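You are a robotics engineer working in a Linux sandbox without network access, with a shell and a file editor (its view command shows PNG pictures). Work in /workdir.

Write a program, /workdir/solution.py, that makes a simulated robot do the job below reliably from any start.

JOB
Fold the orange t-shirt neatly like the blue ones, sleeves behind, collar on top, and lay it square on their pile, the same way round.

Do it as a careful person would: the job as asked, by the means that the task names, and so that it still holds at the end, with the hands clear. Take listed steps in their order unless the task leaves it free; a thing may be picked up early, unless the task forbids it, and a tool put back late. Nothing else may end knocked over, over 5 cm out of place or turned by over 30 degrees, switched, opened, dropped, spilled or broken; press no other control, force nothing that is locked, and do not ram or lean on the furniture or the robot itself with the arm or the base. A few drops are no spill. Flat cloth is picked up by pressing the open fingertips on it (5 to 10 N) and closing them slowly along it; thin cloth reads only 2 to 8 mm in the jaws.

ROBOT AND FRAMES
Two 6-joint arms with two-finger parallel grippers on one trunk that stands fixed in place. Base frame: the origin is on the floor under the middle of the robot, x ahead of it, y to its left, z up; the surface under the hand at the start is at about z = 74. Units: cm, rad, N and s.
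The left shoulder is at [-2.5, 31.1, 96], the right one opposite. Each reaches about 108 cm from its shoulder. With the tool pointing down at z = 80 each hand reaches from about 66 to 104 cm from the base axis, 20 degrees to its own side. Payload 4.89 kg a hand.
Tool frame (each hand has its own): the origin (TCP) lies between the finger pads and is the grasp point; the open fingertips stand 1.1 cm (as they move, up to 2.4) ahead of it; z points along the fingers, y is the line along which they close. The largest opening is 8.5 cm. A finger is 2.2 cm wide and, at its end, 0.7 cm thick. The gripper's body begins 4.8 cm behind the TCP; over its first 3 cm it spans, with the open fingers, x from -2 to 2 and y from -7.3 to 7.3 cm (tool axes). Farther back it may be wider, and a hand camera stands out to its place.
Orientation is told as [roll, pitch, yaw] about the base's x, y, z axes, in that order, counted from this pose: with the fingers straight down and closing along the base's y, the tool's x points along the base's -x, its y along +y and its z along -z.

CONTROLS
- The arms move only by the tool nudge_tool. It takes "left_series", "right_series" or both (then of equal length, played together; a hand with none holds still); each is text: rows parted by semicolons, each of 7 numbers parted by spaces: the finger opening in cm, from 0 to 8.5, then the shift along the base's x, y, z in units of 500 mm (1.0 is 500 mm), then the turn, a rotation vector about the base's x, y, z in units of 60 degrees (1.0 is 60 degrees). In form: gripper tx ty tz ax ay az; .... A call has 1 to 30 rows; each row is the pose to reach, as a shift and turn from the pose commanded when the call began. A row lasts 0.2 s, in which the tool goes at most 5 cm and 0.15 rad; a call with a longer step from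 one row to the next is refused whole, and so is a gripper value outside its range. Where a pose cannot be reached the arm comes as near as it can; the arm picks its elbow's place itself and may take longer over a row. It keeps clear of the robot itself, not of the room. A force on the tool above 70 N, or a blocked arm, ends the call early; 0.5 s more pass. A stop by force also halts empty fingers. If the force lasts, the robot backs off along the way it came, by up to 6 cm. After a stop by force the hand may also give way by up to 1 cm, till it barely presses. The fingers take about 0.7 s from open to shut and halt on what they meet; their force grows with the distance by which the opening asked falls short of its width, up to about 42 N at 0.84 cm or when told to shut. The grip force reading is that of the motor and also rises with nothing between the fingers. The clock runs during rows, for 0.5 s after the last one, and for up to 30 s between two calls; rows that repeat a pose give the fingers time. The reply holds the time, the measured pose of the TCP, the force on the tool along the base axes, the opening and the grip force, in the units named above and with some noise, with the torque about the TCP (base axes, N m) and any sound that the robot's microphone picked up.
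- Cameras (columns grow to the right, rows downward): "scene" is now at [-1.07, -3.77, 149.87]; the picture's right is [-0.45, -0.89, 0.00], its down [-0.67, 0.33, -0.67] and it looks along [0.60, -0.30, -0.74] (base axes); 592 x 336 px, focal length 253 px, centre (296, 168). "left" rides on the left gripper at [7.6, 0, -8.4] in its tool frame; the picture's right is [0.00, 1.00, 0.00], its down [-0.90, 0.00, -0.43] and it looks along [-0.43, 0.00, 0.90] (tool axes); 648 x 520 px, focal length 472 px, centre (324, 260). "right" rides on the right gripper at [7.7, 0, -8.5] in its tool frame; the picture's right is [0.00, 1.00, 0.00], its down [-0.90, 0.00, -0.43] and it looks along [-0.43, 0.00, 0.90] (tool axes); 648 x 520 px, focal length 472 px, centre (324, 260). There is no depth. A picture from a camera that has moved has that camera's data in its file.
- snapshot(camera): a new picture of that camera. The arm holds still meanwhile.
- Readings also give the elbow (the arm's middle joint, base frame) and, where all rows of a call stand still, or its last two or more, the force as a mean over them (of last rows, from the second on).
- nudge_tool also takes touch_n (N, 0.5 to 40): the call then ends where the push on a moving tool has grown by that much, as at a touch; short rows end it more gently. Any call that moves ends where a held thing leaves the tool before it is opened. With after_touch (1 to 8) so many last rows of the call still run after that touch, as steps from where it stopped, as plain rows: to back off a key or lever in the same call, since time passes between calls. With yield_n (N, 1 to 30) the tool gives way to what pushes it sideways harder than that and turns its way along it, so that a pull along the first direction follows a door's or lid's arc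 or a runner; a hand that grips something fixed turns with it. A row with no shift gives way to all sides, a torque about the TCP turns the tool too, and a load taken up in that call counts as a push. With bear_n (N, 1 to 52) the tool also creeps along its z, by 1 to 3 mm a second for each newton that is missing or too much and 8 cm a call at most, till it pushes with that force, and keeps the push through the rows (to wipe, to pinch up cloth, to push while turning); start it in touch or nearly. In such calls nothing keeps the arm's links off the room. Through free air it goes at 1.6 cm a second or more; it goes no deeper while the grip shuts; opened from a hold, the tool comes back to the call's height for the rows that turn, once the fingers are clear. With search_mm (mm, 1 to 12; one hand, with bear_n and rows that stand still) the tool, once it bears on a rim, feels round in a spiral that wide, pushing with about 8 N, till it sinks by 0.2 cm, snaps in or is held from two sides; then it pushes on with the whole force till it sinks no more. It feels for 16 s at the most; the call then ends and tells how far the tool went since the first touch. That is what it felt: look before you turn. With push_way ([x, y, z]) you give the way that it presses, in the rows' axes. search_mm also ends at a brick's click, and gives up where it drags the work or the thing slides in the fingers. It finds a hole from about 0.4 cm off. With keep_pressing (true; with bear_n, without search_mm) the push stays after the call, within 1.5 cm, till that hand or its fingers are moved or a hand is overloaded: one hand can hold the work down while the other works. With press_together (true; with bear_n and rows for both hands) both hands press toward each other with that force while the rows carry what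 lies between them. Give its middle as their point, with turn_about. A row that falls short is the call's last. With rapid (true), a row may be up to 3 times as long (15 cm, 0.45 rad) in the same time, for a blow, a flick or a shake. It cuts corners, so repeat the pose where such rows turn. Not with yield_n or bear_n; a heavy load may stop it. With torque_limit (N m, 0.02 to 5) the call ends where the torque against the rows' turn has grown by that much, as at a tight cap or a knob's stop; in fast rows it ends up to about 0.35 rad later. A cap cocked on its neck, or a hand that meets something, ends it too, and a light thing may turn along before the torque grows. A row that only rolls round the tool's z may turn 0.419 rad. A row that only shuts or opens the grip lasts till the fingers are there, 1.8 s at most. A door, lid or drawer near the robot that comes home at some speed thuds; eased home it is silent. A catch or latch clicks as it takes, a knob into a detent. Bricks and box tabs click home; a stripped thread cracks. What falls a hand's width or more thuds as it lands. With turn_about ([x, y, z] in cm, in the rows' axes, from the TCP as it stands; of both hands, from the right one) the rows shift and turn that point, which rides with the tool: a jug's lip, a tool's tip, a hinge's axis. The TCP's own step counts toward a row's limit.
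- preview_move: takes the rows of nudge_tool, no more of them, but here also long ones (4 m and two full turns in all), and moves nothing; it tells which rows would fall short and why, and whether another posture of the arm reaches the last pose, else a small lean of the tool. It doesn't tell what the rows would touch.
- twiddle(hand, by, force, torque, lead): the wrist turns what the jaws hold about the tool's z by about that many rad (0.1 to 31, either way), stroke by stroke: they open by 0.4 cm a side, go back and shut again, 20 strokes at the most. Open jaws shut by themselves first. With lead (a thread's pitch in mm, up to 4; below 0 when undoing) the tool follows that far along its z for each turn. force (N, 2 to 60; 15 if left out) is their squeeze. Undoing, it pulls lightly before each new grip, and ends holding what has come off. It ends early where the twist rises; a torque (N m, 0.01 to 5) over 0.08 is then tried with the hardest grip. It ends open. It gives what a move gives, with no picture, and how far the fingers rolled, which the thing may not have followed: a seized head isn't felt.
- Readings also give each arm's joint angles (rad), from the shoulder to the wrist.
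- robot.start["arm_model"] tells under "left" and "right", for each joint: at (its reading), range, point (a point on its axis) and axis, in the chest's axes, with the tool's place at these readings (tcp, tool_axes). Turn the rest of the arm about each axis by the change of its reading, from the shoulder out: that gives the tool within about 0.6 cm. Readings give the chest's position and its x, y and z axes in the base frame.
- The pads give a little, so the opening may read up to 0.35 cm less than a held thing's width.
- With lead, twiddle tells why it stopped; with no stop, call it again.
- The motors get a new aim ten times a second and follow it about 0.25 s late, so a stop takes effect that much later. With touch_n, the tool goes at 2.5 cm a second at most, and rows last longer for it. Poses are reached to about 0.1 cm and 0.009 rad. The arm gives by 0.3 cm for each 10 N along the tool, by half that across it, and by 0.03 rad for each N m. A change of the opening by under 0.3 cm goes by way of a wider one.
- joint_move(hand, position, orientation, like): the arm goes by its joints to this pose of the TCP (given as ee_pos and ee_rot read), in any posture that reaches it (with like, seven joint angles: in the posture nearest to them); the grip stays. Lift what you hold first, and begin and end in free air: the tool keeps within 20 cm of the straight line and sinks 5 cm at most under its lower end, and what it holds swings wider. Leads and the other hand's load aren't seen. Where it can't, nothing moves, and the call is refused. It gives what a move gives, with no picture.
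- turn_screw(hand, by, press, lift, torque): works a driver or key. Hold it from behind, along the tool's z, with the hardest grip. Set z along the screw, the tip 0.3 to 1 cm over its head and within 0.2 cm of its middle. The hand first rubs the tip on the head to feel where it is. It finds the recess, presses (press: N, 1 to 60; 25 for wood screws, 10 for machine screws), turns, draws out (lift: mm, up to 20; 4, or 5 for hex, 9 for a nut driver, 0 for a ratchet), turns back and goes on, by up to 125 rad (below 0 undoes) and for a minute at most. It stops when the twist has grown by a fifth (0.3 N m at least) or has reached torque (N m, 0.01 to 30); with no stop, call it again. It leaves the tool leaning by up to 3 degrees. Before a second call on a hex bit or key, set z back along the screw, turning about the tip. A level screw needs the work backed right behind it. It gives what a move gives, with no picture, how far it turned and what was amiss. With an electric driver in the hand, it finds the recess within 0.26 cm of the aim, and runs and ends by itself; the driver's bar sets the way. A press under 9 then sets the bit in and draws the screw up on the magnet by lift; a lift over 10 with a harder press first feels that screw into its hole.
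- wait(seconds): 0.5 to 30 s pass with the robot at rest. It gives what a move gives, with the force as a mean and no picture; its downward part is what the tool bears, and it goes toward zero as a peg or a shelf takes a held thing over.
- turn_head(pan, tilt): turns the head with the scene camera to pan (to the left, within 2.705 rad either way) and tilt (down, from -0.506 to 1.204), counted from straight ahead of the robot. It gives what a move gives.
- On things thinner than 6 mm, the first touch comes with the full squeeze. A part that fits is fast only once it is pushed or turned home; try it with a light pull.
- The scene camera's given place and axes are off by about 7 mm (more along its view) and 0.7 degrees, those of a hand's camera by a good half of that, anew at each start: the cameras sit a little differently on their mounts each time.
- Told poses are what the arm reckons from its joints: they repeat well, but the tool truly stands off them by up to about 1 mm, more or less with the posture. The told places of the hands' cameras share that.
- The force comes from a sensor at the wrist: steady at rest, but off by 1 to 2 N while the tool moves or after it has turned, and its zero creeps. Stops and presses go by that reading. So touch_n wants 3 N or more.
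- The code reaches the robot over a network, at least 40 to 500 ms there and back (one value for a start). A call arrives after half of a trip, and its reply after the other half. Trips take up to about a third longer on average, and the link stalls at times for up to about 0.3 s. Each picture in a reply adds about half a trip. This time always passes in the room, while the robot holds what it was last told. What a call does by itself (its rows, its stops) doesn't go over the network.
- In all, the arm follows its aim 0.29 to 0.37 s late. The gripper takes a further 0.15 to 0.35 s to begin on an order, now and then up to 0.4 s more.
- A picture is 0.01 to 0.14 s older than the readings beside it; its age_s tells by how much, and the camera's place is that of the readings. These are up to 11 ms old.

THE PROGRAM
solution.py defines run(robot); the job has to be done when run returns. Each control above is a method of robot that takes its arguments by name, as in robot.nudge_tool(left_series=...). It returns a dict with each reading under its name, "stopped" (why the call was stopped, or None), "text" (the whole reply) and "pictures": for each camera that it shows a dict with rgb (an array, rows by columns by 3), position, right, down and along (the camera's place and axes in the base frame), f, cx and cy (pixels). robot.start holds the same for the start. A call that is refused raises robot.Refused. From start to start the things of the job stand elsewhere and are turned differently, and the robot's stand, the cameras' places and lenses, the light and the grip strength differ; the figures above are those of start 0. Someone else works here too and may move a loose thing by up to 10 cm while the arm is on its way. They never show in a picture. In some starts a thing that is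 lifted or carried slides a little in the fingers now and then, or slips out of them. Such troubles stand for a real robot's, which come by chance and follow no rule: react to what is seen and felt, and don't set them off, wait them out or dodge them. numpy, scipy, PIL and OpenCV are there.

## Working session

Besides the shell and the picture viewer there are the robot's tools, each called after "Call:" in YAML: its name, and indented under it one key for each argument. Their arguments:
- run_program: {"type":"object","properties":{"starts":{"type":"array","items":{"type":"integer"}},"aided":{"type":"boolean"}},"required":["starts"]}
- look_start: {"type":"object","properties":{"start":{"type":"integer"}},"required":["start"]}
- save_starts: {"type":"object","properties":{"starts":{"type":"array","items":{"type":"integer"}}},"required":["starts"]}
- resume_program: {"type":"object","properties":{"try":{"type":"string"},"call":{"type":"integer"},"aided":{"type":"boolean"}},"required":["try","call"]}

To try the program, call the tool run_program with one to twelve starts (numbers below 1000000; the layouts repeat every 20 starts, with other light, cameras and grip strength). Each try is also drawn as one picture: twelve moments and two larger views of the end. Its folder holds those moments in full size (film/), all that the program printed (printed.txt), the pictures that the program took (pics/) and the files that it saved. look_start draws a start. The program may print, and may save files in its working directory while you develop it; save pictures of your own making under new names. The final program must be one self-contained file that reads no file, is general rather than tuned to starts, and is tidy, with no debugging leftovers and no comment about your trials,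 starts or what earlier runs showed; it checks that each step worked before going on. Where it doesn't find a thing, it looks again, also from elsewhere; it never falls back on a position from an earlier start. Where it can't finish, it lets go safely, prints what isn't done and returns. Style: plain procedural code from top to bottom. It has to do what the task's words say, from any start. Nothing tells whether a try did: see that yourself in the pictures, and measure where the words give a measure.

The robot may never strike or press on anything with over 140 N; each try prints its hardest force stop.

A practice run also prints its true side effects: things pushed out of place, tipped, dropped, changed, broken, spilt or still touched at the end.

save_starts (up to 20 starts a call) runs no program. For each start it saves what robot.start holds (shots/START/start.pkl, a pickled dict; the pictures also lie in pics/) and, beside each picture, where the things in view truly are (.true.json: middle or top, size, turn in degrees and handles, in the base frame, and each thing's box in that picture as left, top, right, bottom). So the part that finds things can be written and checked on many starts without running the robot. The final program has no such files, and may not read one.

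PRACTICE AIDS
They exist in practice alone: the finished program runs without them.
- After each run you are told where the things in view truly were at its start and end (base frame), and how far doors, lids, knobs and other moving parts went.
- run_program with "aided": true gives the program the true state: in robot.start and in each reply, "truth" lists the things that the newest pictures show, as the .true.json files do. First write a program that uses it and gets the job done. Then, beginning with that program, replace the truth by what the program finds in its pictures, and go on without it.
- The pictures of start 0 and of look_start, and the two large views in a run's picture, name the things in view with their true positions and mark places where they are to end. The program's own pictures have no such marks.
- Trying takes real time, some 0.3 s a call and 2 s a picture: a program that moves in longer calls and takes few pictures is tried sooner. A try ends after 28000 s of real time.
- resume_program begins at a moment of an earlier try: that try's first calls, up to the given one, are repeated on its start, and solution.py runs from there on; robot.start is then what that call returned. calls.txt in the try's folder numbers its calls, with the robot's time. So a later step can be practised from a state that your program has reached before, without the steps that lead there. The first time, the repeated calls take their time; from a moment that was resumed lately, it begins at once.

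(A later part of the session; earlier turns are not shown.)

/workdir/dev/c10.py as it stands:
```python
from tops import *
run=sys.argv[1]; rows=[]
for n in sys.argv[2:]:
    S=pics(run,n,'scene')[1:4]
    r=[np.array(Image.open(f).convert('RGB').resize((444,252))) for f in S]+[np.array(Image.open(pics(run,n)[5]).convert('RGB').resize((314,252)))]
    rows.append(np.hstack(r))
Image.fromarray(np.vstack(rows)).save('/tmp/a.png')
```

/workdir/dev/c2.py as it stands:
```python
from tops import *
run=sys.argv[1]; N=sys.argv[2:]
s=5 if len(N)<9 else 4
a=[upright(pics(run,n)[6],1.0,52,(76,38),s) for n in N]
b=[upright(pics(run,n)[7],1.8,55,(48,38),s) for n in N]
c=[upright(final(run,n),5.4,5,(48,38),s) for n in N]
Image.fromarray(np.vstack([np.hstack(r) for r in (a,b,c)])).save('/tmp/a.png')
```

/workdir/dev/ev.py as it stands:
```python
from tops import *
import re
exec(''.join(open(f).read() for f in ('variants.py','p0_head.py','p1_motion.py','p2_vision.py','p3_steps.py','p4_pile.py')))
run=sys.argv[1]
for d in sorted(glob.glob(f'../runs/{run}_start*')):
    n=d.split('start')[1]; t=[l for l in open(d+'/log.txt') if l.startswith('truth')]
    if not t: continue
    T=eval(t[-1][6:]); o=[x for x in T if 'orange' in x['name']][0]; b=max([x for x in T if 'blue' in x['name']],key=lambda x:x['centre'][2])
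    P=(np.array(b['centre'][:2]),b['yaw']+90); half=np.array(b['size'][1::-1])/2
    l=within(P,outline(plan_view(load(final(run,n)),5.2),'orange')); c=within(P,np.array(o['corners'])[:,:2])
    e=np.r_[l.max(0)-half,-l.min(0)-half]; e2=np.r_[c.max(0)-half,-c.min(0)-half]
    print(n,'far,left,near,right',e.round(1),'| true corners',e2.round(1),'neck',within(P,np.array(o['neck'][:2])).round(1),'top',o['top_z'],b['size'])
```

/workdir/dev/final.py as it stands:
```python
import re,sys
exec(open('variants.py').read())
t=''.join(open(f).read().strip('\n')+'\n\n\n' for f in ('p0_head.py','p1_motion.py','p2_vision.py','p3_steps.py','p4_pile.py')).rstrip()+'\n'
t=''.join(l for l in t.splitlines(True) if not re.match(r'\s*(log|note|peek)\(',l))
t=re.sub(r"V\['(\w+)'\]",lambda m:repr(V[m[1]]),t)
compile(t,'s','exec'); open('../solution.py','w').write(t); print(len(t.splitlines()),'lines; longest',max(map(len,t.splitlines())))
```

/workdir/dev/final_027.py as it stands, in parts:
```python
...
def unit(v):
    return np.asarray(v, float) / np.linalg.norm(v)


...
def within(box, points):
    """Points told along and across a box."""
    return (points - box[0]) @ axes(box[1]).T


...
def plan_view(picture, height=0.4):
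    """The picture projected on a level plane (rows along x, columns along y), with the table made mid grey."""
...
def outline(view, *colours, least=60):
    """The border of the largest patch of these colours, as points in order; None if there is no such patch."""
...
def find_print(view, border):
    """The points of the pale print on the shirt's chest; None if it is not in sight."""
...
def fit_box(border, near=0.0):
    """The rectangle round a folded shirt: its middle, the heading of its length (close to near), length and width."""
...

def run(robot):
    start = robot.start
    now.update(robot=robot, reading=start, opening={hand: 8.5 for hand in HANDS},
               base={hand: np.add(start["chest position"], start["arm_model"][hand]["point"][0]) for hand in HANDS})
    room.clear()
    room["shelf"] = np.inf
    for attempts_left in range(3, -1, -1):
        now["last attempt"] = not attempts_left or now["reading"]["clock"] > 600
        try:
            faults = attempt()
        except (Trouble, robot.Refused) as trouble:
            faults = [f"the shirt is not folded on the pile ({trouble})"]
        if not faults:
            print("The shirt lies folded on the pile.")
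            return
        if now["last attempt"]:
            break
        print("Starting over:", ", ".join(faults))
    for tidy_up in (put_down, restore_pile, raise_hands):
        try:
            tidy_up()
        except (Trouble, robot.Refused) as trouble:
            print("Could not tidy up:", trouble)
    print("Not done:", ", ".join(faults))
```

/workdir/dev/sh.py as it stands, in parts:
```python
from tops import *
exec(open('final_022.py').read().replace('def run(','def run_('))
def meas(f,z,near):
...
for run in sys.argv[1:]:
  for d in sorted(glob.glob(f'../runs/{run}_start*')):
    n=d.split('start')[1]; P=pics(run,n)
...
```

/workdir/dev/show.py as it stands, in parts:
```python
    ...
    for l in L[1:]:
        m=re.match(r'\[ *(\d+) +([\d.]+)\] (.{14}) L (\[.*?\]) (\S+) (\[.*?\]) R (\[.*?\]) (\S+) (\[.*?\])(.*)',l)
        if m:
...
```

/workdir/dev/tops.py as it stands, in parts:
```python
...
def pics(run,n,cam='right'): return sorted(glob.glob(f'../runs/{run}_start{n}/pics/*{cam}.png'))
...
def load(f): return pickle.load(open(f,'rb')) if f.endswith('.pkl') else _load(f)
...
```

View /tmp/a.png

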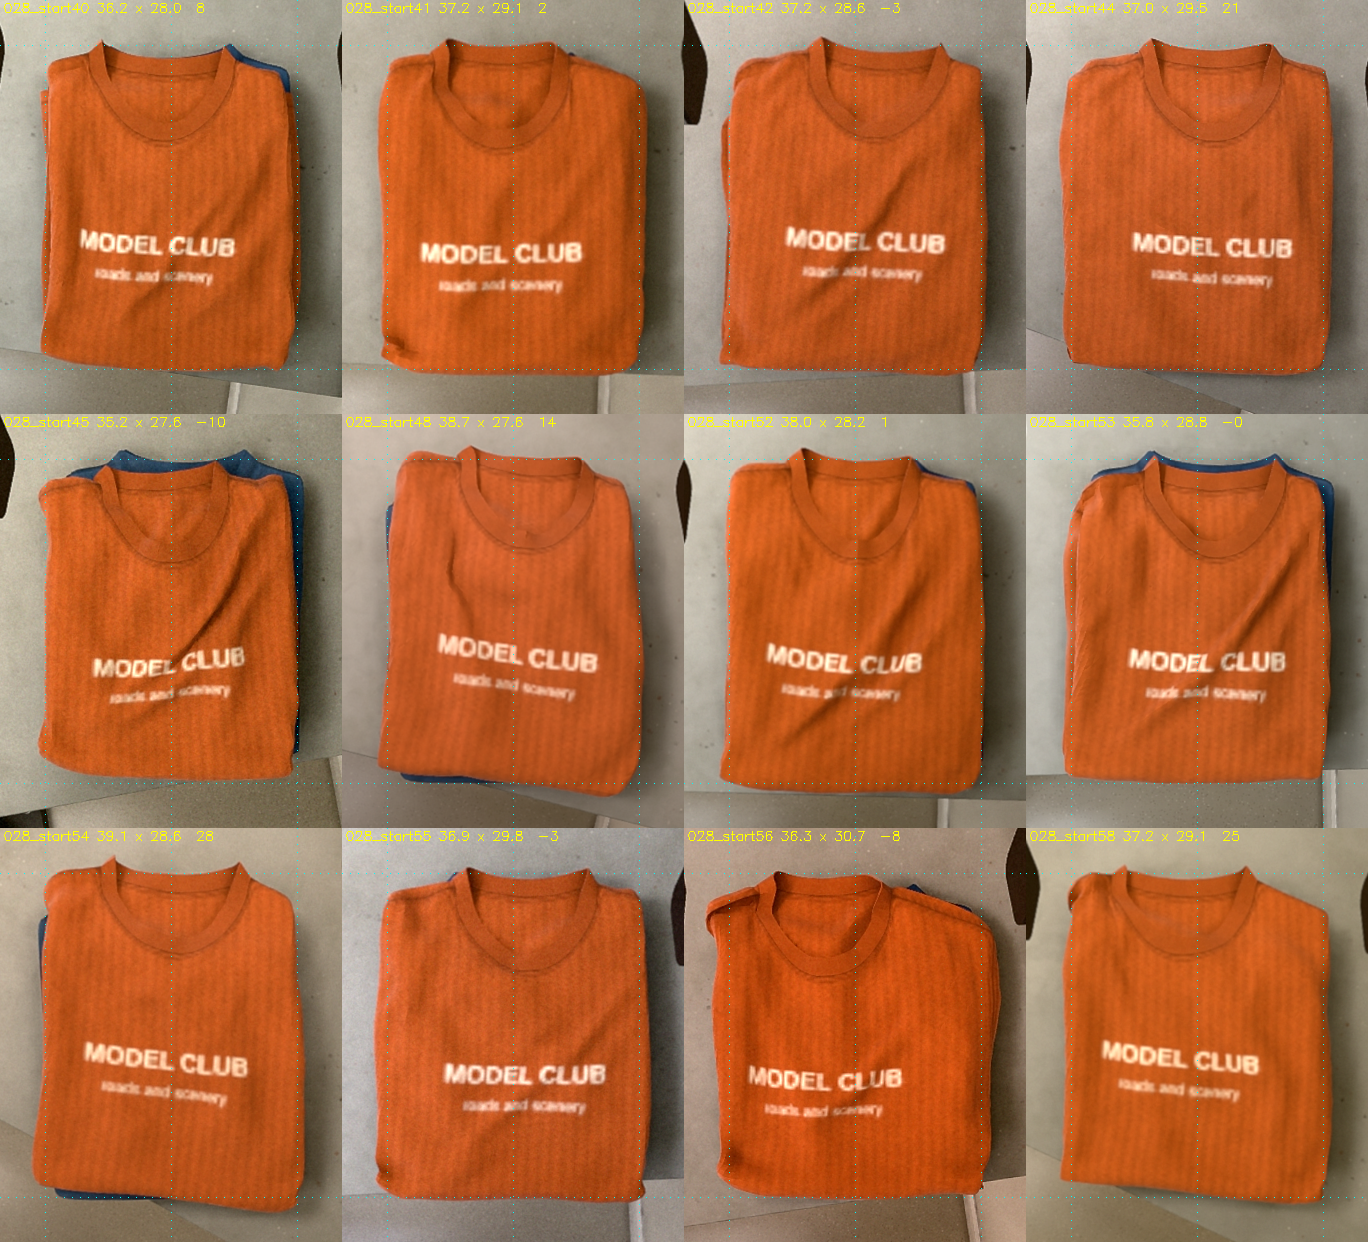

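```bash
cd /workdir/dev; sed -i "s/; b=max(\[x for x in T if 'blue' in x\['name'\]\],key=lambda x:x\['centre'\]\[2\])/; b=max([x for x in T if 'blue' in x['name']],key=lambda x:x['centre'][2],default=None)\n    if b is None: continue/" ev.py; python3 ev.py 028; for n in 40 41 42 44 45 48 52 53 54 55 56 58; do grep -A1 "] lag" ../runs/028_start$n/log.txt | sed -E "s/L \[[^]]*\] \S+ \[[^]]*\]//; s/clock.*elbow//; s/^/$n /" | cut -c1-130; done; cut -c1-175 ../runs/028_start56/log.txt | sed -n 9,24p; python3 c2.py 028 56 55 44 58 48 54 41; cp /tmp/a.png /tmp/b.png; python3 c10.py 028 56 55 58
```

```text
40 far,left,near,right [-1.2  0.3  0.5  0.1] | true corners [-3.8  0.   0.4 -0.4] neck [15.6  0.8] top 81.4 [28.6, 37.2, 2.0]
41 far,left,near,right [0.1 0.1 0.2 1.2] | true corners [-2.6  0.4 -0.1  0.6] neck [18.   1.2] top 81.3 [28.6, 37.2, 2.0]
44 far,left,near,right [-1.1  1.   0.8  1. ] | true corners [-3.2 -1.3 -0.8  0.1] neck [17.4 -1.1] top 81.5 [28.6, 37.2, 2.0]
45 far,left,near,right [-3.8  2.   1.9 -1.4] | true corners [-5.1  1.1  0.4 -2. ] neck [14.3  2.8] top 81.5 [28.6, 37.2, 2.0]
52 far,left,near,right [-1.   1.3  2.7  0.3] | true corners [-2.8  1.7  1.4 -1.8] neck [17.2  0.1] top 82.1 [28.6, 37.2, 2.0]
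53 far,left,near,right [-2.3  2.6  1.3 -1. ] | true corners [-5.1  0.6  0.6 -1.7] neck [14.7  0.1] top 81.7 [28.6, 37.2, 2.0]
55 far,left,near,right [-1.8  2.   1.6  0.2] | true corners [-4.1  0.6 -0.  -0.2] neck [16.3 -0.3] top 81.6 [28.6, 37.2, 2.0]
56 far,left,near,right [ 0.5  1.9 -1.1  2. ] | true corners [-4.3  2.  -1.1  0.9] neck [18.1  3.4] top 81.8 [28.6, 37.2, 2.0]
40 [ 3016 205.5] lag             R [49.1, -82.2, 118.0] 8.52 [0.7, -0.5, -0.1] 2.1
40 [ 3087 214.1] pinch           R [33.1, -79.7, 78.6] 0.69 [-3.8, 1.3, 8.7] 0.7
41 [ 2898 229.6] lag             R [48.2, -75.7, 118.0] 8.52 [-0.5, -0.6, -0.4] 1.6
41 [ 2987 239.7] pinch           R [32.5, -71.0, 78.6] 0.48 [-4.1, 2.1, 8.4] 1.1
42 [ 2792 211.9] lag             R [52.9, -73.0, 117.9] 8.53 [-1.1, 0.2, 0.3] 1.5
42 [ 2897 221.5] pinch           R [36.5, -67.4, 78.5] 0.71 [-3.9, -1.4, 7.4] -0.2
44 [ 2854 216.6] lag             R [40.4, -79.0, 118.0] 8.53 [1.3, -0.5, 0.1] 0.7
44 [ 2857 219.1] pile            R [40.4, -78.8, 117.9] 8.53 [1.8, -1.1, 0.1] [41.4, -78.5] 19.0 35.8 27.5
45 [ 2961 221.4] lag             R [51.2, -58.1, 118.0] 8.51 [-0.7, 0.2, 0.6] 2.0
45 [ 3036 231.2] pinch           R [36.2, -51.6, 78.6] 0.76 [3.5, 0.8, 6.7] 0.3
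48 [ 2622 201.7] lag             R [38.5, -74.9, 118.0] 8.51 [0.8, 0.0, 0.1] 2.4
48 [ 2723 210.8] pinch           R [24.6, -66.5, 78.7] 0.80 [-0.1, 0.4, 8.1] 0.3
52 [ 2676 209.0] lag             R [48.3, -80.1, 117.9] 8.53 [0.1, 1.9, 0.6] 2.8
52 [ 2778 218.4] pinch           R [32.9, -75.8, 78.8] 0.64 [-3.5, -1.2, 6.1] -0.5
53 [ 2996 227.2] lag             R [58.1, -66.1, 118.0] 8.51 [3.6, 0.8, 1.0] 2.3
53 [ 3062 236.7] pinch           R [42.0, -61.3, 78.6] 0.76 [-5.2, 0.7, 5.3] -0.6
54 [ 2786 219.5] lag             R [52.5, -75.1, 118.1] 8.47 [0.5, -0.3, 2.0] 2.3
54 : [-6.9, 43.0, 136.49] right [34.1, -71.4, 82.1]
55 [ 2657 196.4] lag             R [49.3, -78.8, 118.0] 8.52 [-0.8, -2.0, 1.3] 2.2
55 [ 2756 204.9] pinch           R [32.9, -73.5, 78.6] 0.68 [-2.8, 1.7, 6.3] 0.5
56 [ 2867 215.7] lag             R [45.3, -77.4, 118.0] 8.51 [-1.1, 0.4, 0.2] 1.3
56 [ 2963 225.4] pinch           R [30.8, -68.9, 78.6] 0.81 [-2.7, 0.6, 5.7] 0.8
58 [ 2790 204.1] lag             R [45.9, -77.2, 118.0] 8.51 [2.1, -0.4, 0.2] 2.0
58 : [-6.8, 43.1, 136.5] right_ee [27.5, -72.0, 82.1]
[ 1007  61.1] collar         L [40.0, 23.9, 106.0] 8.51 [1.4, 0.1, -0.9] R [38.0, -36.1, 144.6] 8.51 [-0.1, 0.4, -0.1] [56.0, -51.1] -139.1 1.6 1825.9 False
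[ 1143  73.1] pinch          L [53.0, -38.5, 74.3] 0.31 [-0.1, -0.8, 7.2] R [77.0, -59.6, 74.4] 0.20 [-0.9, -0.8, 4.9] -0.2
[ 1192  75.5] tried          L [53.7, -37.6, 77.3] 0.31 [0.6, -0.4, -1.1] R [77.6, -58.8, 77.5] 0.20 [0.0, 0.6, 0.0]
[ 1317  82.1] hung           L [37.0, -14.5, 142.0] 0.31 [-1.9, -1.0, -1.2] R [37.0, -45.7, 140.0] 0.20 [0.5, 1.0, 0.3]
[ 1469  91.8] hem            L [85.0, -14.4, 98.0] 0.31 [-2.1, -0.2, -0.5] R [42.0, -29.5, 115.9] 8.48 [0.5, -0.6, 1.0] [39.0, -26.9] 4.8 39.2
faults []
[ 1611 102.9] pinch          L [85.0, -14.4, 98.0] 0.31 [-2.5, -0.6, -0.8] R [41.5, -15.0, 74.4] 0.67 [2.4, 0.0, 6.5] 0.6
[ 1733 110.8] span           L [70.9, 1.9, 126.0] 0.31 [-1.7, -2.0, -0.2] R [31.9, -47.5, 125.7] 0.36 [1.6, 2.2, 0.2] 4.8
[ 1785 114.9] snapped        L [70.9, 2.3, 126.0] 0.31 [-2.8, -3.8, -0.5] R [31.9, -47.6, 126.0] 0.36 [2.2, 2.8, -0.3]
[ 1972 130.7] strip          L [40.0, 24.0, 106.0] 8.51 [0.8, -0.5, 0.6] R [38.0, -36.0, 144.6] 8.51 [-1.0, 0.3, -0.4] [64.4, -32.4] 50.2 68.9 27.6
[ 1972 130.7] measures       L [40.0, 24.0, 106.0] 8.51 [0.8, -0.5, 0.6] R [38.0, -36.0, 144.6] 8.51 [-1.0, 0.3, -0.4] 1.4 1.9 1.5 2.7 16.9
faults []
[ 2072 143.6] pinch          L [54.1, -26.6, 74.5] 0.76 [1.8, -1.9, 7.7] R [71.9, -41.4, 74.5] 0.73 [-0.3, 0.5, 8.3] 0.3
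[ 2309 160.5] package        L [40.1, 24.0, 106.1] 8.51 [0.2, -0.3, 0.8] R [67.8, -25.4, 118.0] 8.51 [-0.7, 0.6, 0.4] [71.9, -23.4] 49.2 35.8 31.0
[ 2309 160.5] measures       L [40.1, 24.0, 106.1] 8.51 [0.2, -0.3, 0.8] R [67.8, -25.4, 118.0] 8.51 [-0.7, 0.6, 0.4] -0.5 3.4 1.0 3.5 17.2
faults ['the folded width is off', 'the collar is off the middle']
```

View /tmp/b.png

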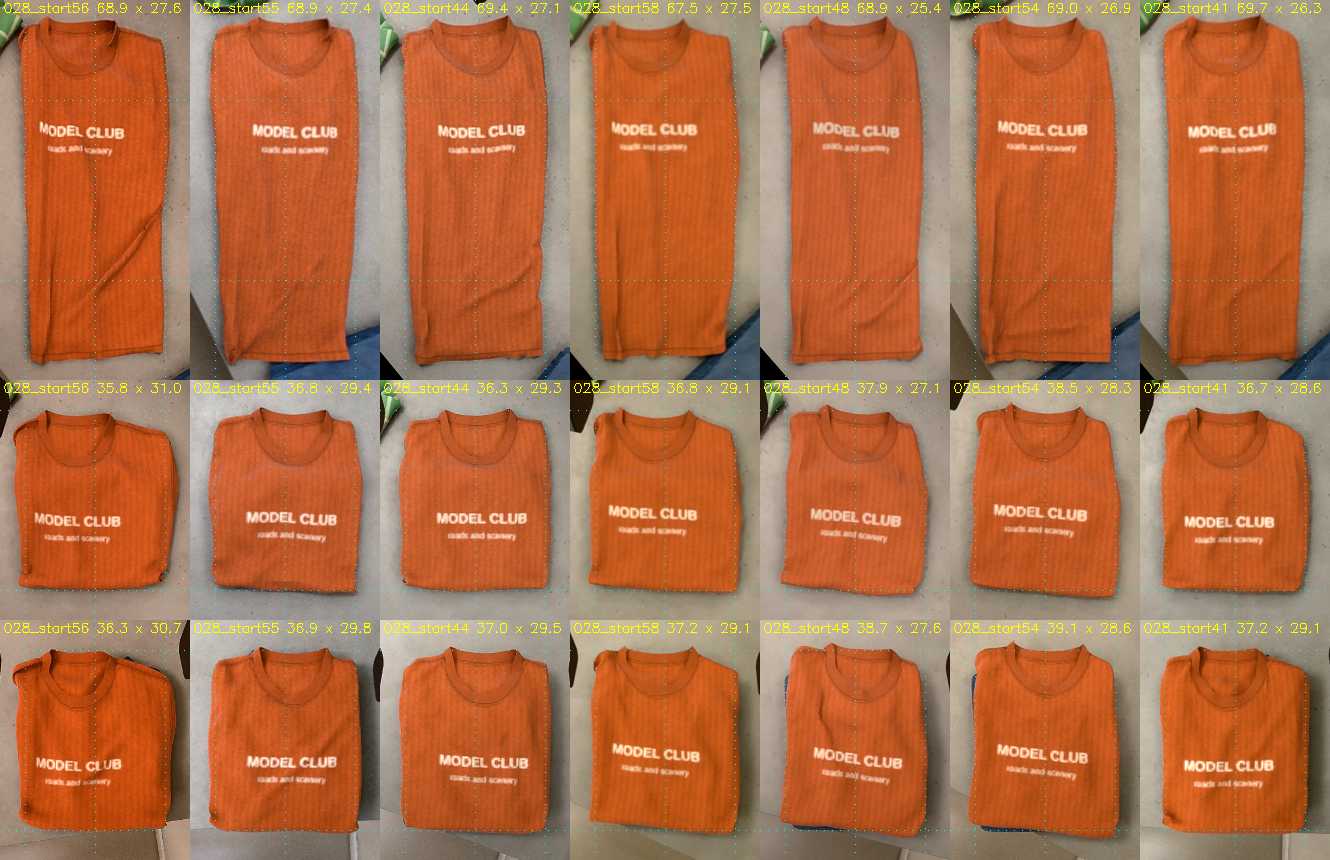

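View /tmp/a.png

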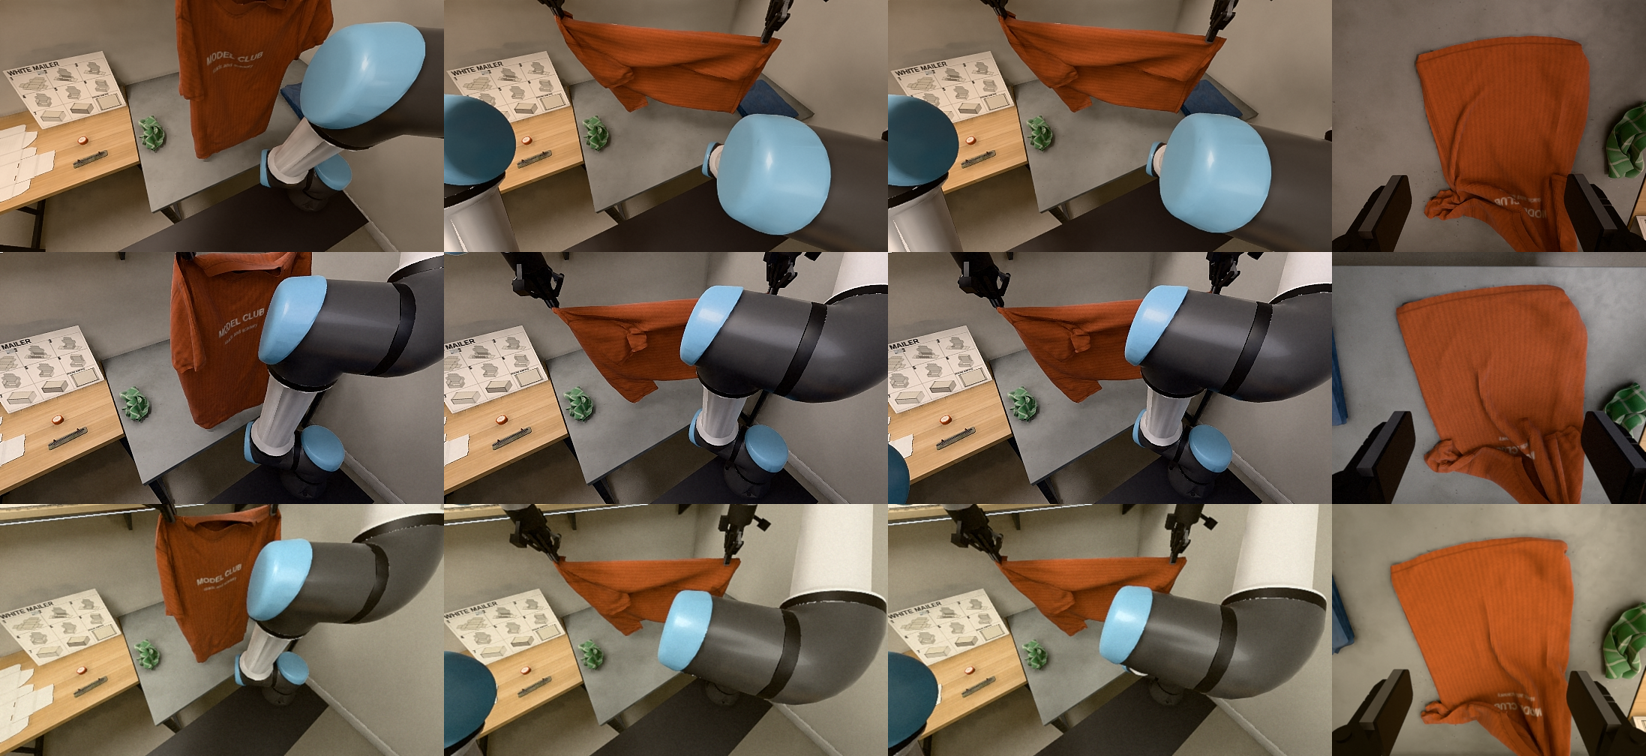

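```bash
cd /workdir/dev; cat > w1.py <<'E'
from tops import *
import re
exec(open('final_027.py').read().replace('def run(','def run_('))
def rd(l):
    m=re.search(r'L (\[.*?\]) (\S+) (\[.*?\]) R (\[.*?\]) (\S+) (\[.*?\])(.*)',l); return [np.array(eval(x)) for x in m.groups()[:6]]+[m[7]]
T=[]
for run in sys.argv[1:]:
  for d in sorted(glob.glob(f'../runs/{run}_start*')):
    n=int(d.split('start')[1]); P=pics(run,n); L=open(d+'/log.txt').read().splitlines()
    g=lambda tag:[rd(l) for l in L if '] '+tag in l]
    if not g('strip'): continue
    v=plan_view(load(P[6]),1); b=outline(v,'orange'); box=fit_box(b,52); l=within(box,b); p=within(box,find_print(v,b))
    pc=(p.max(0)+p.min(0))/2; e=l[abs(l[:,0]-pc[0])<3,1]; top=l[:,0].max(); s=l[abs(l[:,0]-top+9)<1,1]; h=l[abs(l[:,0]+top-7)<1,1]
    nk=l[(l[:,0]>top-8)]; 
    # collar centre from the two tips
    cc=max(np.arange(-5,5,.1),key=lambda c:sum(nk[abs(nk[:,1]-c-k)<.5,0].max(initial=0) for k in(-7.2,7.2)))
    sp=g('span')[0]; u=unit((sp[0]-sp[3])[:2]); raw=np.linalg.norm(sp[0]-sp[3])-59.2
    sn=(g('snapped') or [sp])[0]; ten=(sn[5]-sn[2])[:2]@u/2; t0=(sp[5]-sp[2])[:2]@u/2
    ic=[i for i,x in enumerate(L) if '] collar' in x][1]; c=rd(L[ic])[6]; m=re.search(r'(\[.*?\]) (\S+) (\S+)',c); col=(np.array(eval(m[1])),float(m[2]))
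    pin=rd(L[ic+1]); tr=g('tried'); hung=g('hung')[0]; w=within(col,pin[0][:2])
    pw=float(g('survey')[0][6].split()[-1])
    T.append([int(run),n,n%20,pw,np.linalg.norm(pin[0][:2]-[6,42]),*w,pin[1],sp[1],sum('] tried' in x for x in L[ic:ic+7]),raw,t0,ten,s.max()-cc,cc-s.min(),e.max()-pc[1],pc[1]-e.min(),np.ptp(s),np.ptp(e),np.ptp(h)])
T=np.array(T); T=T[np.argsort(T[:,2],kind='stable')]; np.save('/tmp/T.npy',T)
N='run n lay pileW reach pAl pAc w0 w1 tries raw t0 ten shL shR prL prR Wsh Wpr Whem'.split()
print(' '.join('%5s'%x for x in N))
for t in T: print(' '.join(('%5.0f' if i in(0,1,2,9) else '%5.2f' if i in(7,8) else '%5.1f')%x for i,x in enumerate(t)))
for t in (T.mean(0),T.std(0)): print(' '.join('%5.1f'%x for x in t))
C=np.corrcoef(T.T)
for k in range(13,20): print(' '.join('%5.2f'%x for x in C[k]),N[k])
E
python3 w1.py 021 023 027 028
```

```text
Traceback (most recent call last):
  File "/workdir/dev/w1.py", line 19, in <module>
    ic=[i for i,x in enumerate(L) if '] collar' in x][1]; c=rd(L[ic])[6]; m=re.search(r'(\[.*?\]) (\S+) (\S+)',c); col=(np.array(eval(m[1])),float(m[2]))
       ~~~~~~~~~~~~~~~~~~~~~~~~~~~~~~~~~~~~~~~~~~~~~~^^^
IndexError: list index out of range
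```

```bash
cd /workdir/dev; sed -i "s/ic=\[i for i,x in enumerate(L) if '\] collar' in x\]\[1\]/ic=[i for i,x in enumerate(L) if '] tried' in x][0]-2/" w1.py; python3 w1.py 021 023 027 028
```

```text
  run     n   lay pileW reach   pAl   pAc    w0    w1 tries   raw    t0   ten   shL   shR   prL   prR   Wsh   Wpr  Whem
   21    40     0  27.5  98.2  -5.8 -11.3  0.33  0.24     1   6.1   1.7   1.7  12.2  12.5  12.6  11.9  24.7  24.5  23.8
   23    40     0  27.5  96.9  -6.1 -11.4  0.36  0.33     1   4.4   2.6   2.6  11.7  14.8  11.7  14.4  26.5  26.1  24.7
   28    40     0  27.5  97.1  -6.2 -11.4  0.51  0.51     1   3.7   2.8   4.6  12.3  12.8  12.0  14.0  25.1  26.0  27.9
   28    41     1  27.7  94.9  -6.0 -11.5  0.32  0.36     1   5.5   3.2   2.2  12.3  14.7  12.7  14.5  27.0  27.2  25.5
   23    42     2  27.3 101.1  -6.0 -11.0  0.27  0.24     1   7.2   1.6   1.6  14.4  10.0  13.4  11.3  24.4  24.7  24.1
   27    62     2  27.3  97.3  -5.9 -11.4  0.44  0.20     1   6.9   2.9   1.9  13.4  12.3  14.1  11.5  25.7  25.5  24.5
   28    42     2  27.2  99.1  -5.9 -11.2  0.14  0.31     3   5.8   2.5   2.0  15.8  10.4  14.5  12.2  26.3  26.7  22.8
   21    44     4  27.6  88.6  -5.8 -11.5  0.33  0.35     1   5.8   2.9   2.9  12.4  13.3  13.2  12.9  25.6  26.0  24.0
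   28    44     4  27.5  85.8  -5.9 -11.7  0.33  0.28     1   4.4   3.2   3.0  13.8  14.1  15.2  13.1  27.9  28.2  25.6
   21    45     5  27.5  85.5  -5.7 -11.6  0.44  0.29     1   6.3   2.6   2.6  11.7  13.6  12.6  13.1  25.3  25.7  23.9
   23    45     5  27.5  86.7  -6.0 -11.7  0.47  0.25     1   5.8   2.6   2.6  13.6  12.3  15.8  10.3  25.9  26.1  23.0
   27    65     5  27.7  84.0  -6.0 -11.8  0.44  0.24     1   5.9   2.3   2.0  13.6  13.6  14.4  12.6  27.2  27.0  23.6
   28    45     5  27.5  87.9  -6.0 -11.8  0.25  0.25     1   4.3   3.2   3.3  13.3  13.4  14.3  12.6  26.7  26.9  24.0
   21    46     6  27.6  93.9  -5.8 -11.6  0.27  0.30     1   5.9   3.0   3.0  11.7  14.1  12.2  13.4  25.9  25.6  23.4
   21    48     8  27.6  87.2  -5.7 -11.6  0.29  0.32     1   6.0   2.6   2.6  11.2  14.5  12.1  13.4  25.7  25.5  23.5
   23    48     8  27.6  87.8  -6.0 -11.6  0.48  0.26     1   6.4   3.4   3.4  13.5  14.3  13.1  14.6  27.8  27.7  25.2
   28    48     8  27.6  86.5  -6.1 -11.7  0.32  0.38     1   4.8   2.5   1.9  12.8  12.8  12.8  13.1  25.6  26.0  25.1
   21    50    10  27.7  96.4  -5.7 -11.5  0.24  0.24     1   6.2   2.9   2.9  11.8  15.3  12.7  14.2  27.1  26.9  23.8
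   21    51    11  27.5  96.3  -6.0 -11.5  0.61  0.34     1   3.8   2.5   2.5  10.5  15.3  11.4  14.4  25.8  25.8  24.5
   23    52    12  27.7  98.0  -6.1 -11.6  0.52  0.20     1   7.1   1.7   1.7  16.8   9.6  17.3  10.8  26.3  28.2  24.8
   27    52    12  27.7  98.5  -6.0 -11.5  0.56  0.20     1   7.0   3.0   2.3  14.1  10.9  13.0  11.5  24.9  24.5  25.3
   27    72    12  27.6  96.6  -6.0 -11.5  0.20  0.24     1   7.0   2.6   1.9  12.9  14.5  13.4  13.7  27.4  27.1  24.4
   28    52    12  27.7  97.1  -6.1 -11.5  0.16  0.24     2   5.7   2.9   2.3  13.2  14.2  12.5  14.4  27.4  26.9  24.9
   23    53    13  28.0  95.3  -6.1 -11.8  0.48  0.28     1   3.1   2.8   2.8  14.5  12.4  14.6  12.7  26.9  27.3  26.9
   27    73    13  27.6  98.8  -6.1 -11.4  0.23  0.23     1   3.8   3.2   3.7  14.4  12.1  14.3  12.8  26.5  27.1  23.7
   28    53    13  28.0  96.0  -6.2 -11.6  0.53  0.48     1   4.0   3.0   3.6  13.3  12.0  13.6  12.7  25.2  26.4  26.2
   21    54    14  28.0 102.8  -5.9 -10.8  0.25  0.21     1   6.2   2.4   2.4  14.9  12.8  12.6  12.2  27.7  24.8  23.6
   23    54    14  28.0 102.8  -5.9 -10.8  0.47  0.29     1   5.6   3.0   3.0  15.2  12.9  12.8  13.5  28.0  26.3  24.6
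   27    54    14  28.0 101.5  -6.1 -10.9  0.55  0.36     1   6.0   3.2   2.2  11.4  15.9  12.5  15.0  27.4  27.5  22.2
   27    74    14  27.2  97.3  -5.9 -11.2  0.20  0.25     1   6.7   3.4   2.4  14.6  12.3  14.1  12.2  26.9  26.3  23.7
   28    54    14  28.0 102.0  -6.1 -10.9  0.44  0.29     1   3.6   2.8   4.1  12.7  13.2  12.9  14.6  25.9  27.5  26.2
   21    55    15  27.9 102.3  -5.9 -11.1  0.20  0.20     1   6.1   3.0   3.0  15.1  11.4  15.1  11.7  26.5  26.7  23.9
   23    55    15  27.9 101.6  -6.0 -11.1  0.24  0.20     1   7.0   3.1   3.1  15.6  11.8  15.1  11.8  27.4  26.9  23.9
   27    75    15  27.3 103.8  -5.8 -10.6  0.53  0.25     1   4.5   3.2   2.9  14.2  11.2  13.8  11.9  25.4  25.7  25.3
   28    55    15  27.9 101.6  -6.0 -11.1  0.36  0.20     1   6.4   3.0   2.5  16.2  12.5  16.4  12.5  28.7  28.9  24.2
   23    56    16  27.3  89.7  -5.9 -11.5  0.59  0.31     1   3.7   3.6   3.6  11.7  17.8  12.9  16.5  29.5  29.4  26.4
   27    76    16  27.4  88.5  -5.9 -11.5  0.64  0.36     1   3.2   3.0   4.1  12.1  16.2  13.6  15.0  28.4  28.6  25.5
   28    56    16  27.3  93.2  -6.0 -11.5  0.31  0.31     1   3.7   2.7   4.1  11.6  17.0  11.4  17.4  28.6  28.8  26.5
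   21    57    17  27.6  91.0  -5.9 -11.7  0.23  0.23     1   4.0   3.1   3.1  12.8  12.1  13.7  11.4  25.0  25.1  24.7
   23    57    17  27.6  90.2  -6.0 -11.7  0.30  0.30     1   4.7   2.4   2.4   9.8  17.3  12.2  15.2  27.1  27.5  25.2
   27    77    17  27.3  89.9  -5.9 -11.5  0.57  0.27     1   6.0   2.4   2.1  13.4  13.3  14.6  12.0  26.7  26.5  24.3
   23    58    18  27.3  95.2  -5.9 -11.2  0.29  0.24     1   3.9   2.2   2.2  14.5  14.4  16.9  12.1  28.9  29.0  24.3
   27    78    18  28.0  97.6  -6.1 -11.6  0.39  0.23     1   5.1   2.1   1.6  12.7  13.9  12.9  13.3  26.6  26.2  24.0
   28    58    18  27.2  94.1  -5.7 -11.3  0.51  0.32     1   2.6   4.3   6.6  11.1  16.5  11.8  16.8  27.6  28.6  24.9
   21    59    19  27.4  98.4  -5.7 -11.4  0.23  0.23     1   6.6   2.6   2.6  15.4  11.1  13.9  11.5  26.5  25.4  24.2
   23    59    19  27.4  98.4  -6.0 -11.2  0.37  0.39     1   4.7   2.9   2.9  13.7  11.1  12.8  12.3  24.8  25.1  26.3
   27    79    19  28.2 100.6  -6.2 -11.6  0.20  0.20     1   5.4   2.5   2.3  15.7  11.9  14.6  12.2  27.6  26.7  25.0
 24.8  55.2  10.9  27.6  95.2  -6.0 -11.4   0.4   0.3   1.1   5.3   2.8   2.8  13.3  13.3  13.5  13.1  26.6  26.7  24.6
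  2.8  11.0   5.9   0.3   5.5   0.1   0.3   0.1   0.1   0.3   1.2   0.5   0.9   1.6   1.9   1.4   1.5   1.2   1.2   1.1
 0.09  0.19  0.17  0.22  0.45 -0.17  0.32 -0.26 -0.50  0.21  0.39 -0.18 -0.28  1.00 -0.77  0.75 -0.67  0.09 -0.01 -0.13 shL
 0.05  0.02  0.11 -0.12 -0.41  0.11 -0.26  0.21  0.29 -0.17 -0.44  0.33  0.36 -0.77  1.00 -0.50  0.87  0.56  0.52  0.13 shR
 0.08  0.21  0.14  0.07  0.05 -0.13 -0.00 -0.10 -0.48  0.05  0.23 -0.18 -0.28  0.75 -0.50  1.00 -0.64  0.20  0.30 -0.19 prL
 0.22 -0.05  0.12 -0.08 -0.19 -0.02 -0.09  0.22  0.45 -0.03 -0.52  0.42  0.55 -0.67  0.87 -0.64  1.00  0.48  0.54  0.36 prR
 0.19  0.28  0.39  0.09 -0.06 -0.05  0.01 -0.01 -0.19  0.00 -0.18  0.29  0.19  0.09  0.56  0.20  0.48  1.00  0.81  0.04 Wsh
 0.36  0.17  0.31 -0.02 -0.17 -0.16 -0.11  0.17  0.03  0.02 -0.39  0.32  0.38 -0.01  0.52  0.30  0.54  0.81  1.00  0.24 Wpr
 0.26 -0.02  0.13 -0.01 -0.04 -0.39 -0.16  0.36  0.45 -0.20 -0.55  0.20  0.44 -0.13  0.13 -0.19  0.36  0.04  0.24  1.00 Whem
```

```bash
cd /workdir/dev; python3 final.py; cp ../solution.py /tmp/new.py; cp final_022.py ../solution.py; diff final_022.py /tmp/new.py | cut -c1-150
```

```text
1017 lines; longest 126
207c207
< def pinch(spots, opening, surface=0.0, tilt=0, even=False):
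---
> def pinch(spots, opening, surface=0.0, even=False, lean=(0, 0)):
210a211
>     The lean, an angle and a heading, is the right hand's.
218c219,220
<         turn = within_reach(hand, above(spot, -1), leaning(tilt, inward) * yawed(yaw), outward + wrap(yaw - outward, 180))
---
>         turn = leaning(*lean) * yawed(yaw) if hand == "right" else yawed(yaw)
>         turn = within_reach(hand, above(spot, -1), turn, outward + wrap(yaw - outward, 180))
377a380,392
> def find_hem(border):
>     """The edge nearest to the robot: its middle, the heading from it into the shirt, and its width."""
>     angle = 0
>     for _ in range(3):
>         local = border @ axes(angle).T
>         along, across = local[local[:, 0] < local[:, 0].min() + 12].T
>         centre, width = (across.max() + across.min()) / 2, np.ptp(across)
>         inner = abs(across - centre) < 0.35 * width
>         slope, level = np.polyfit(across[inner] - centre, along[inner], 1)
>         place, angle = np.array([level, centre]) @ axes(angle), angle - np.degrees(np.arctan(slope))
>     return place, angle, width
> 
> 
423,424c438,439
< def picture_from(hand):
<     return now["robot"].snapshot(camera=hand)["pictures"][hand]
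---
> def picture_from(camera):
>     return now["robot"].snapshot(camera=camera)["pictures"][camera]
515,517c530,534
< def pair(centre, angle, span, height, yaws):
<     """Poses of both hands, the left one toward this angle from the centre."""
<     return {hand: pose(hand, centre + SIDE[hand] * span / 2 * way(angle), height, yaw) for hand, yaw in zip(HANDS, yaws)}
---
> def pair(centre, angle, span, height, yaws, lean=0):
>     """Poses of both hands, the left one toward this angle from the centre and the right one leaning toward it."""
>     left, right = (centre + SIDE[hand] * span / 2 * way(angle) for hand in HANDS)
>     tip, turn = above(right, height), leaning(lean, angle) * yawed(yaws[1])
>     return {"left": pose("left", left, height, yaws[0]), "right": (tip, within_reach("right", tip, turn), None)}
577c594
<     first, last = np.array([min(front + 43, 70), left - 14]), np.array([max(front + 16, 42), left - 36])
---
>     first, last = np.array([min(front + 43, 70), left - 12]), np.array([max(front + 14, 42), left - 38])
580,581c597,598
<     travel({hand: [pose(hand, last + [3, 0], 50, yaw, least=30), pose(hand, first, 70, yaw, least=45),
<                    pose(hand, last, 36, yaw), pose(hand, last, 7, yaw)]})
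---
>     travel({hand: [pose(hand, last + [6, 0], 50, yaw, least=30), pose(hand, first, 70, yaw, least=45),
>                    pose(hand, (first + 2 * last) / 3, 34, yaw), pose(hand, last, 16, yaw), pose(hand, last, 7, yaw)]})
656,661c673,679
<     border = seen(outline(plan_view(picture_from("right")), "orange"), "the hem")
<     hem = border[border[:, 0] < border[:, 0].min() + 12, 1]
<     if np.ptp(hem) < 33:
<         raise Trouble("the hem does not lie open")
<     side = hem.max() - 23.5 + line - TAPER + 0.5 * min(47 - np.ptp(hem), 9)
<     pinch({"right": (np.array([border[abs(border[:, 1] - side) < 1, 0].min() + 2.8, side]), 90, 0)}, opening=5, even=True)
---
>     hem = find_hem(seen(outline(plan_view(picture_from("right")), "orange"), "the hem"))
>     insist(["the hem does not lie open"] * bool(hem[2] < 30))
>     # A thin hold may be the front layer alone.
>     for depth, opening in ((3.3, 5), (4.2, 6)):
>         if not holds("right", 0.38):
>             travel({"right": [shifted("right", [0, 0, 0.3], opening)]}, rest=3)
>             pinch({"right": (on(hem, depth, line), hem[1] + 85, 0)}, opening=opening, even=True)
677c695
<         poses = pair(end + across * way(angle + 90), angle, span, height, (angle - 90, angle))
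---
>         poses = pair(on((end, angle), 0, across), angle, span, height, (angle - 90, angle))
683,684c701,706
<     span = stretch(4.5, 3.5)
<     span = np.clip(span - 0.5, length + 4.3, length + 5.7)
---
>     taut = max(stretch(4.5, 3.5), length + 4.8)
>     # A snap throws off a sleeve that has come to lie over the fold line.
>     together(held_at(3.5, 52, taut - 12), rest=1)
>     together(held_at(3.5, 52, taut - 0.7), step=14, rest=4, rapid=True)
>     check_hold(*HANDS)
>     span = min(taut - 0.5, length + 5.7)
688c710
<     steps = {"left": [(0.1, 0), (0.3, 0), (1.0, -0.5), (2, -1), (3.5, -1), (4.5, 0), (4.5, 10)],
---
>     steps = {"left": [(0.1, 0), (0.3, 0), (1.0, -0.6), (2, -1), (3.5, -1), (4.5, 0), (4.5, 10)],
699c721
<     angle, length = box[1], pile_box()[2] + 0.9
---
>     angle, length = box[1], pile_box()[2] + 1.2
703a726,727
>     # On a narrow strip the right hand leans, to keep its wrist off the left arm.
>     lean = np.clip(2.5 * (22 - span), 0, 10)
706c730
<         return pair(on((centre, angle), along, across), angle + 90, span, height, (angle - 90,) * 2)
---
>         return pair(on((centre, angle), along, across), angle + 90, span, height, (angle - 90,) * 2, lean)
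709c733,734
<     pinch({hand: (spots[hand], angle, angle - 90) for hand in HANDS}, opening=6, surface=0.4, even=True)
---
>     pinch({hand: (spots[hand], angle, angle - 90) for hand in HANDS}, opening=6, surface=0.4, even=True,
>           lean=(lean, angle + 90))
715c740
<     together(held_at(15, 21, -1.3), held_at(end + 41.5, 23, -1.3), held_at(end + 13, 18), held_at(end + 4.5, 10),
---
>     together(held_at(15, 21, -1.5), held_at(end + 41.5, 23, -1.5), held_at(end + 13, 18), held_at(end + 4.5, 10),
753c778
<         aside = np.interp(np.linspace(length, 0, 24), [18, 24], [8, 0])
---
>         aside = np.interp(np.linspace(length, 0, 24), [18, 24], [8.5, 0])
829c854
<             pinch({"right": (spot, box[1] + 35, -10)}, opening=inside + 1.1, surface=surface, tilt=12)
---
>             pinch({"right": (spot, box[1] + 35, -10)}, opening=inside + 1.1, surface=surface, lean=(12, box[1] + 35))
848a874,887
> def square_up(box, border):
>     """Draw the shirt's near left corner, which lags behind in towing, level with the right one."""
>     left, right = (corner_of(border, box[1] + turn, 6) for turn in (90, 180))
>     lag = min((left - right) @ way(box[1]), 3.5)
>     if lag < 1:
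>         return
>     spot, inward = left + 5 * way(box[1] - 40), box[1] - 35
>     pinch({"right": (spot, inward, 40)}, opening=5.2, surface=PILE_TOP + 0.6, even=False, lean=(5, inward))
>     if holds("right"):
>         pull = -1.5 * way(inward) - 1.0 * lag * way(box[1] - 20)
>         travel({"right": [shifted("right", np.r_[part * pull, up]) for part, up in ((0.2, 2.5), (0.8, 2.5), (1, 1))]}, step=2)
>     let_go({"right": inward + 180}, 5)
> 
> 
914a954
>     square_up(box, border)
```

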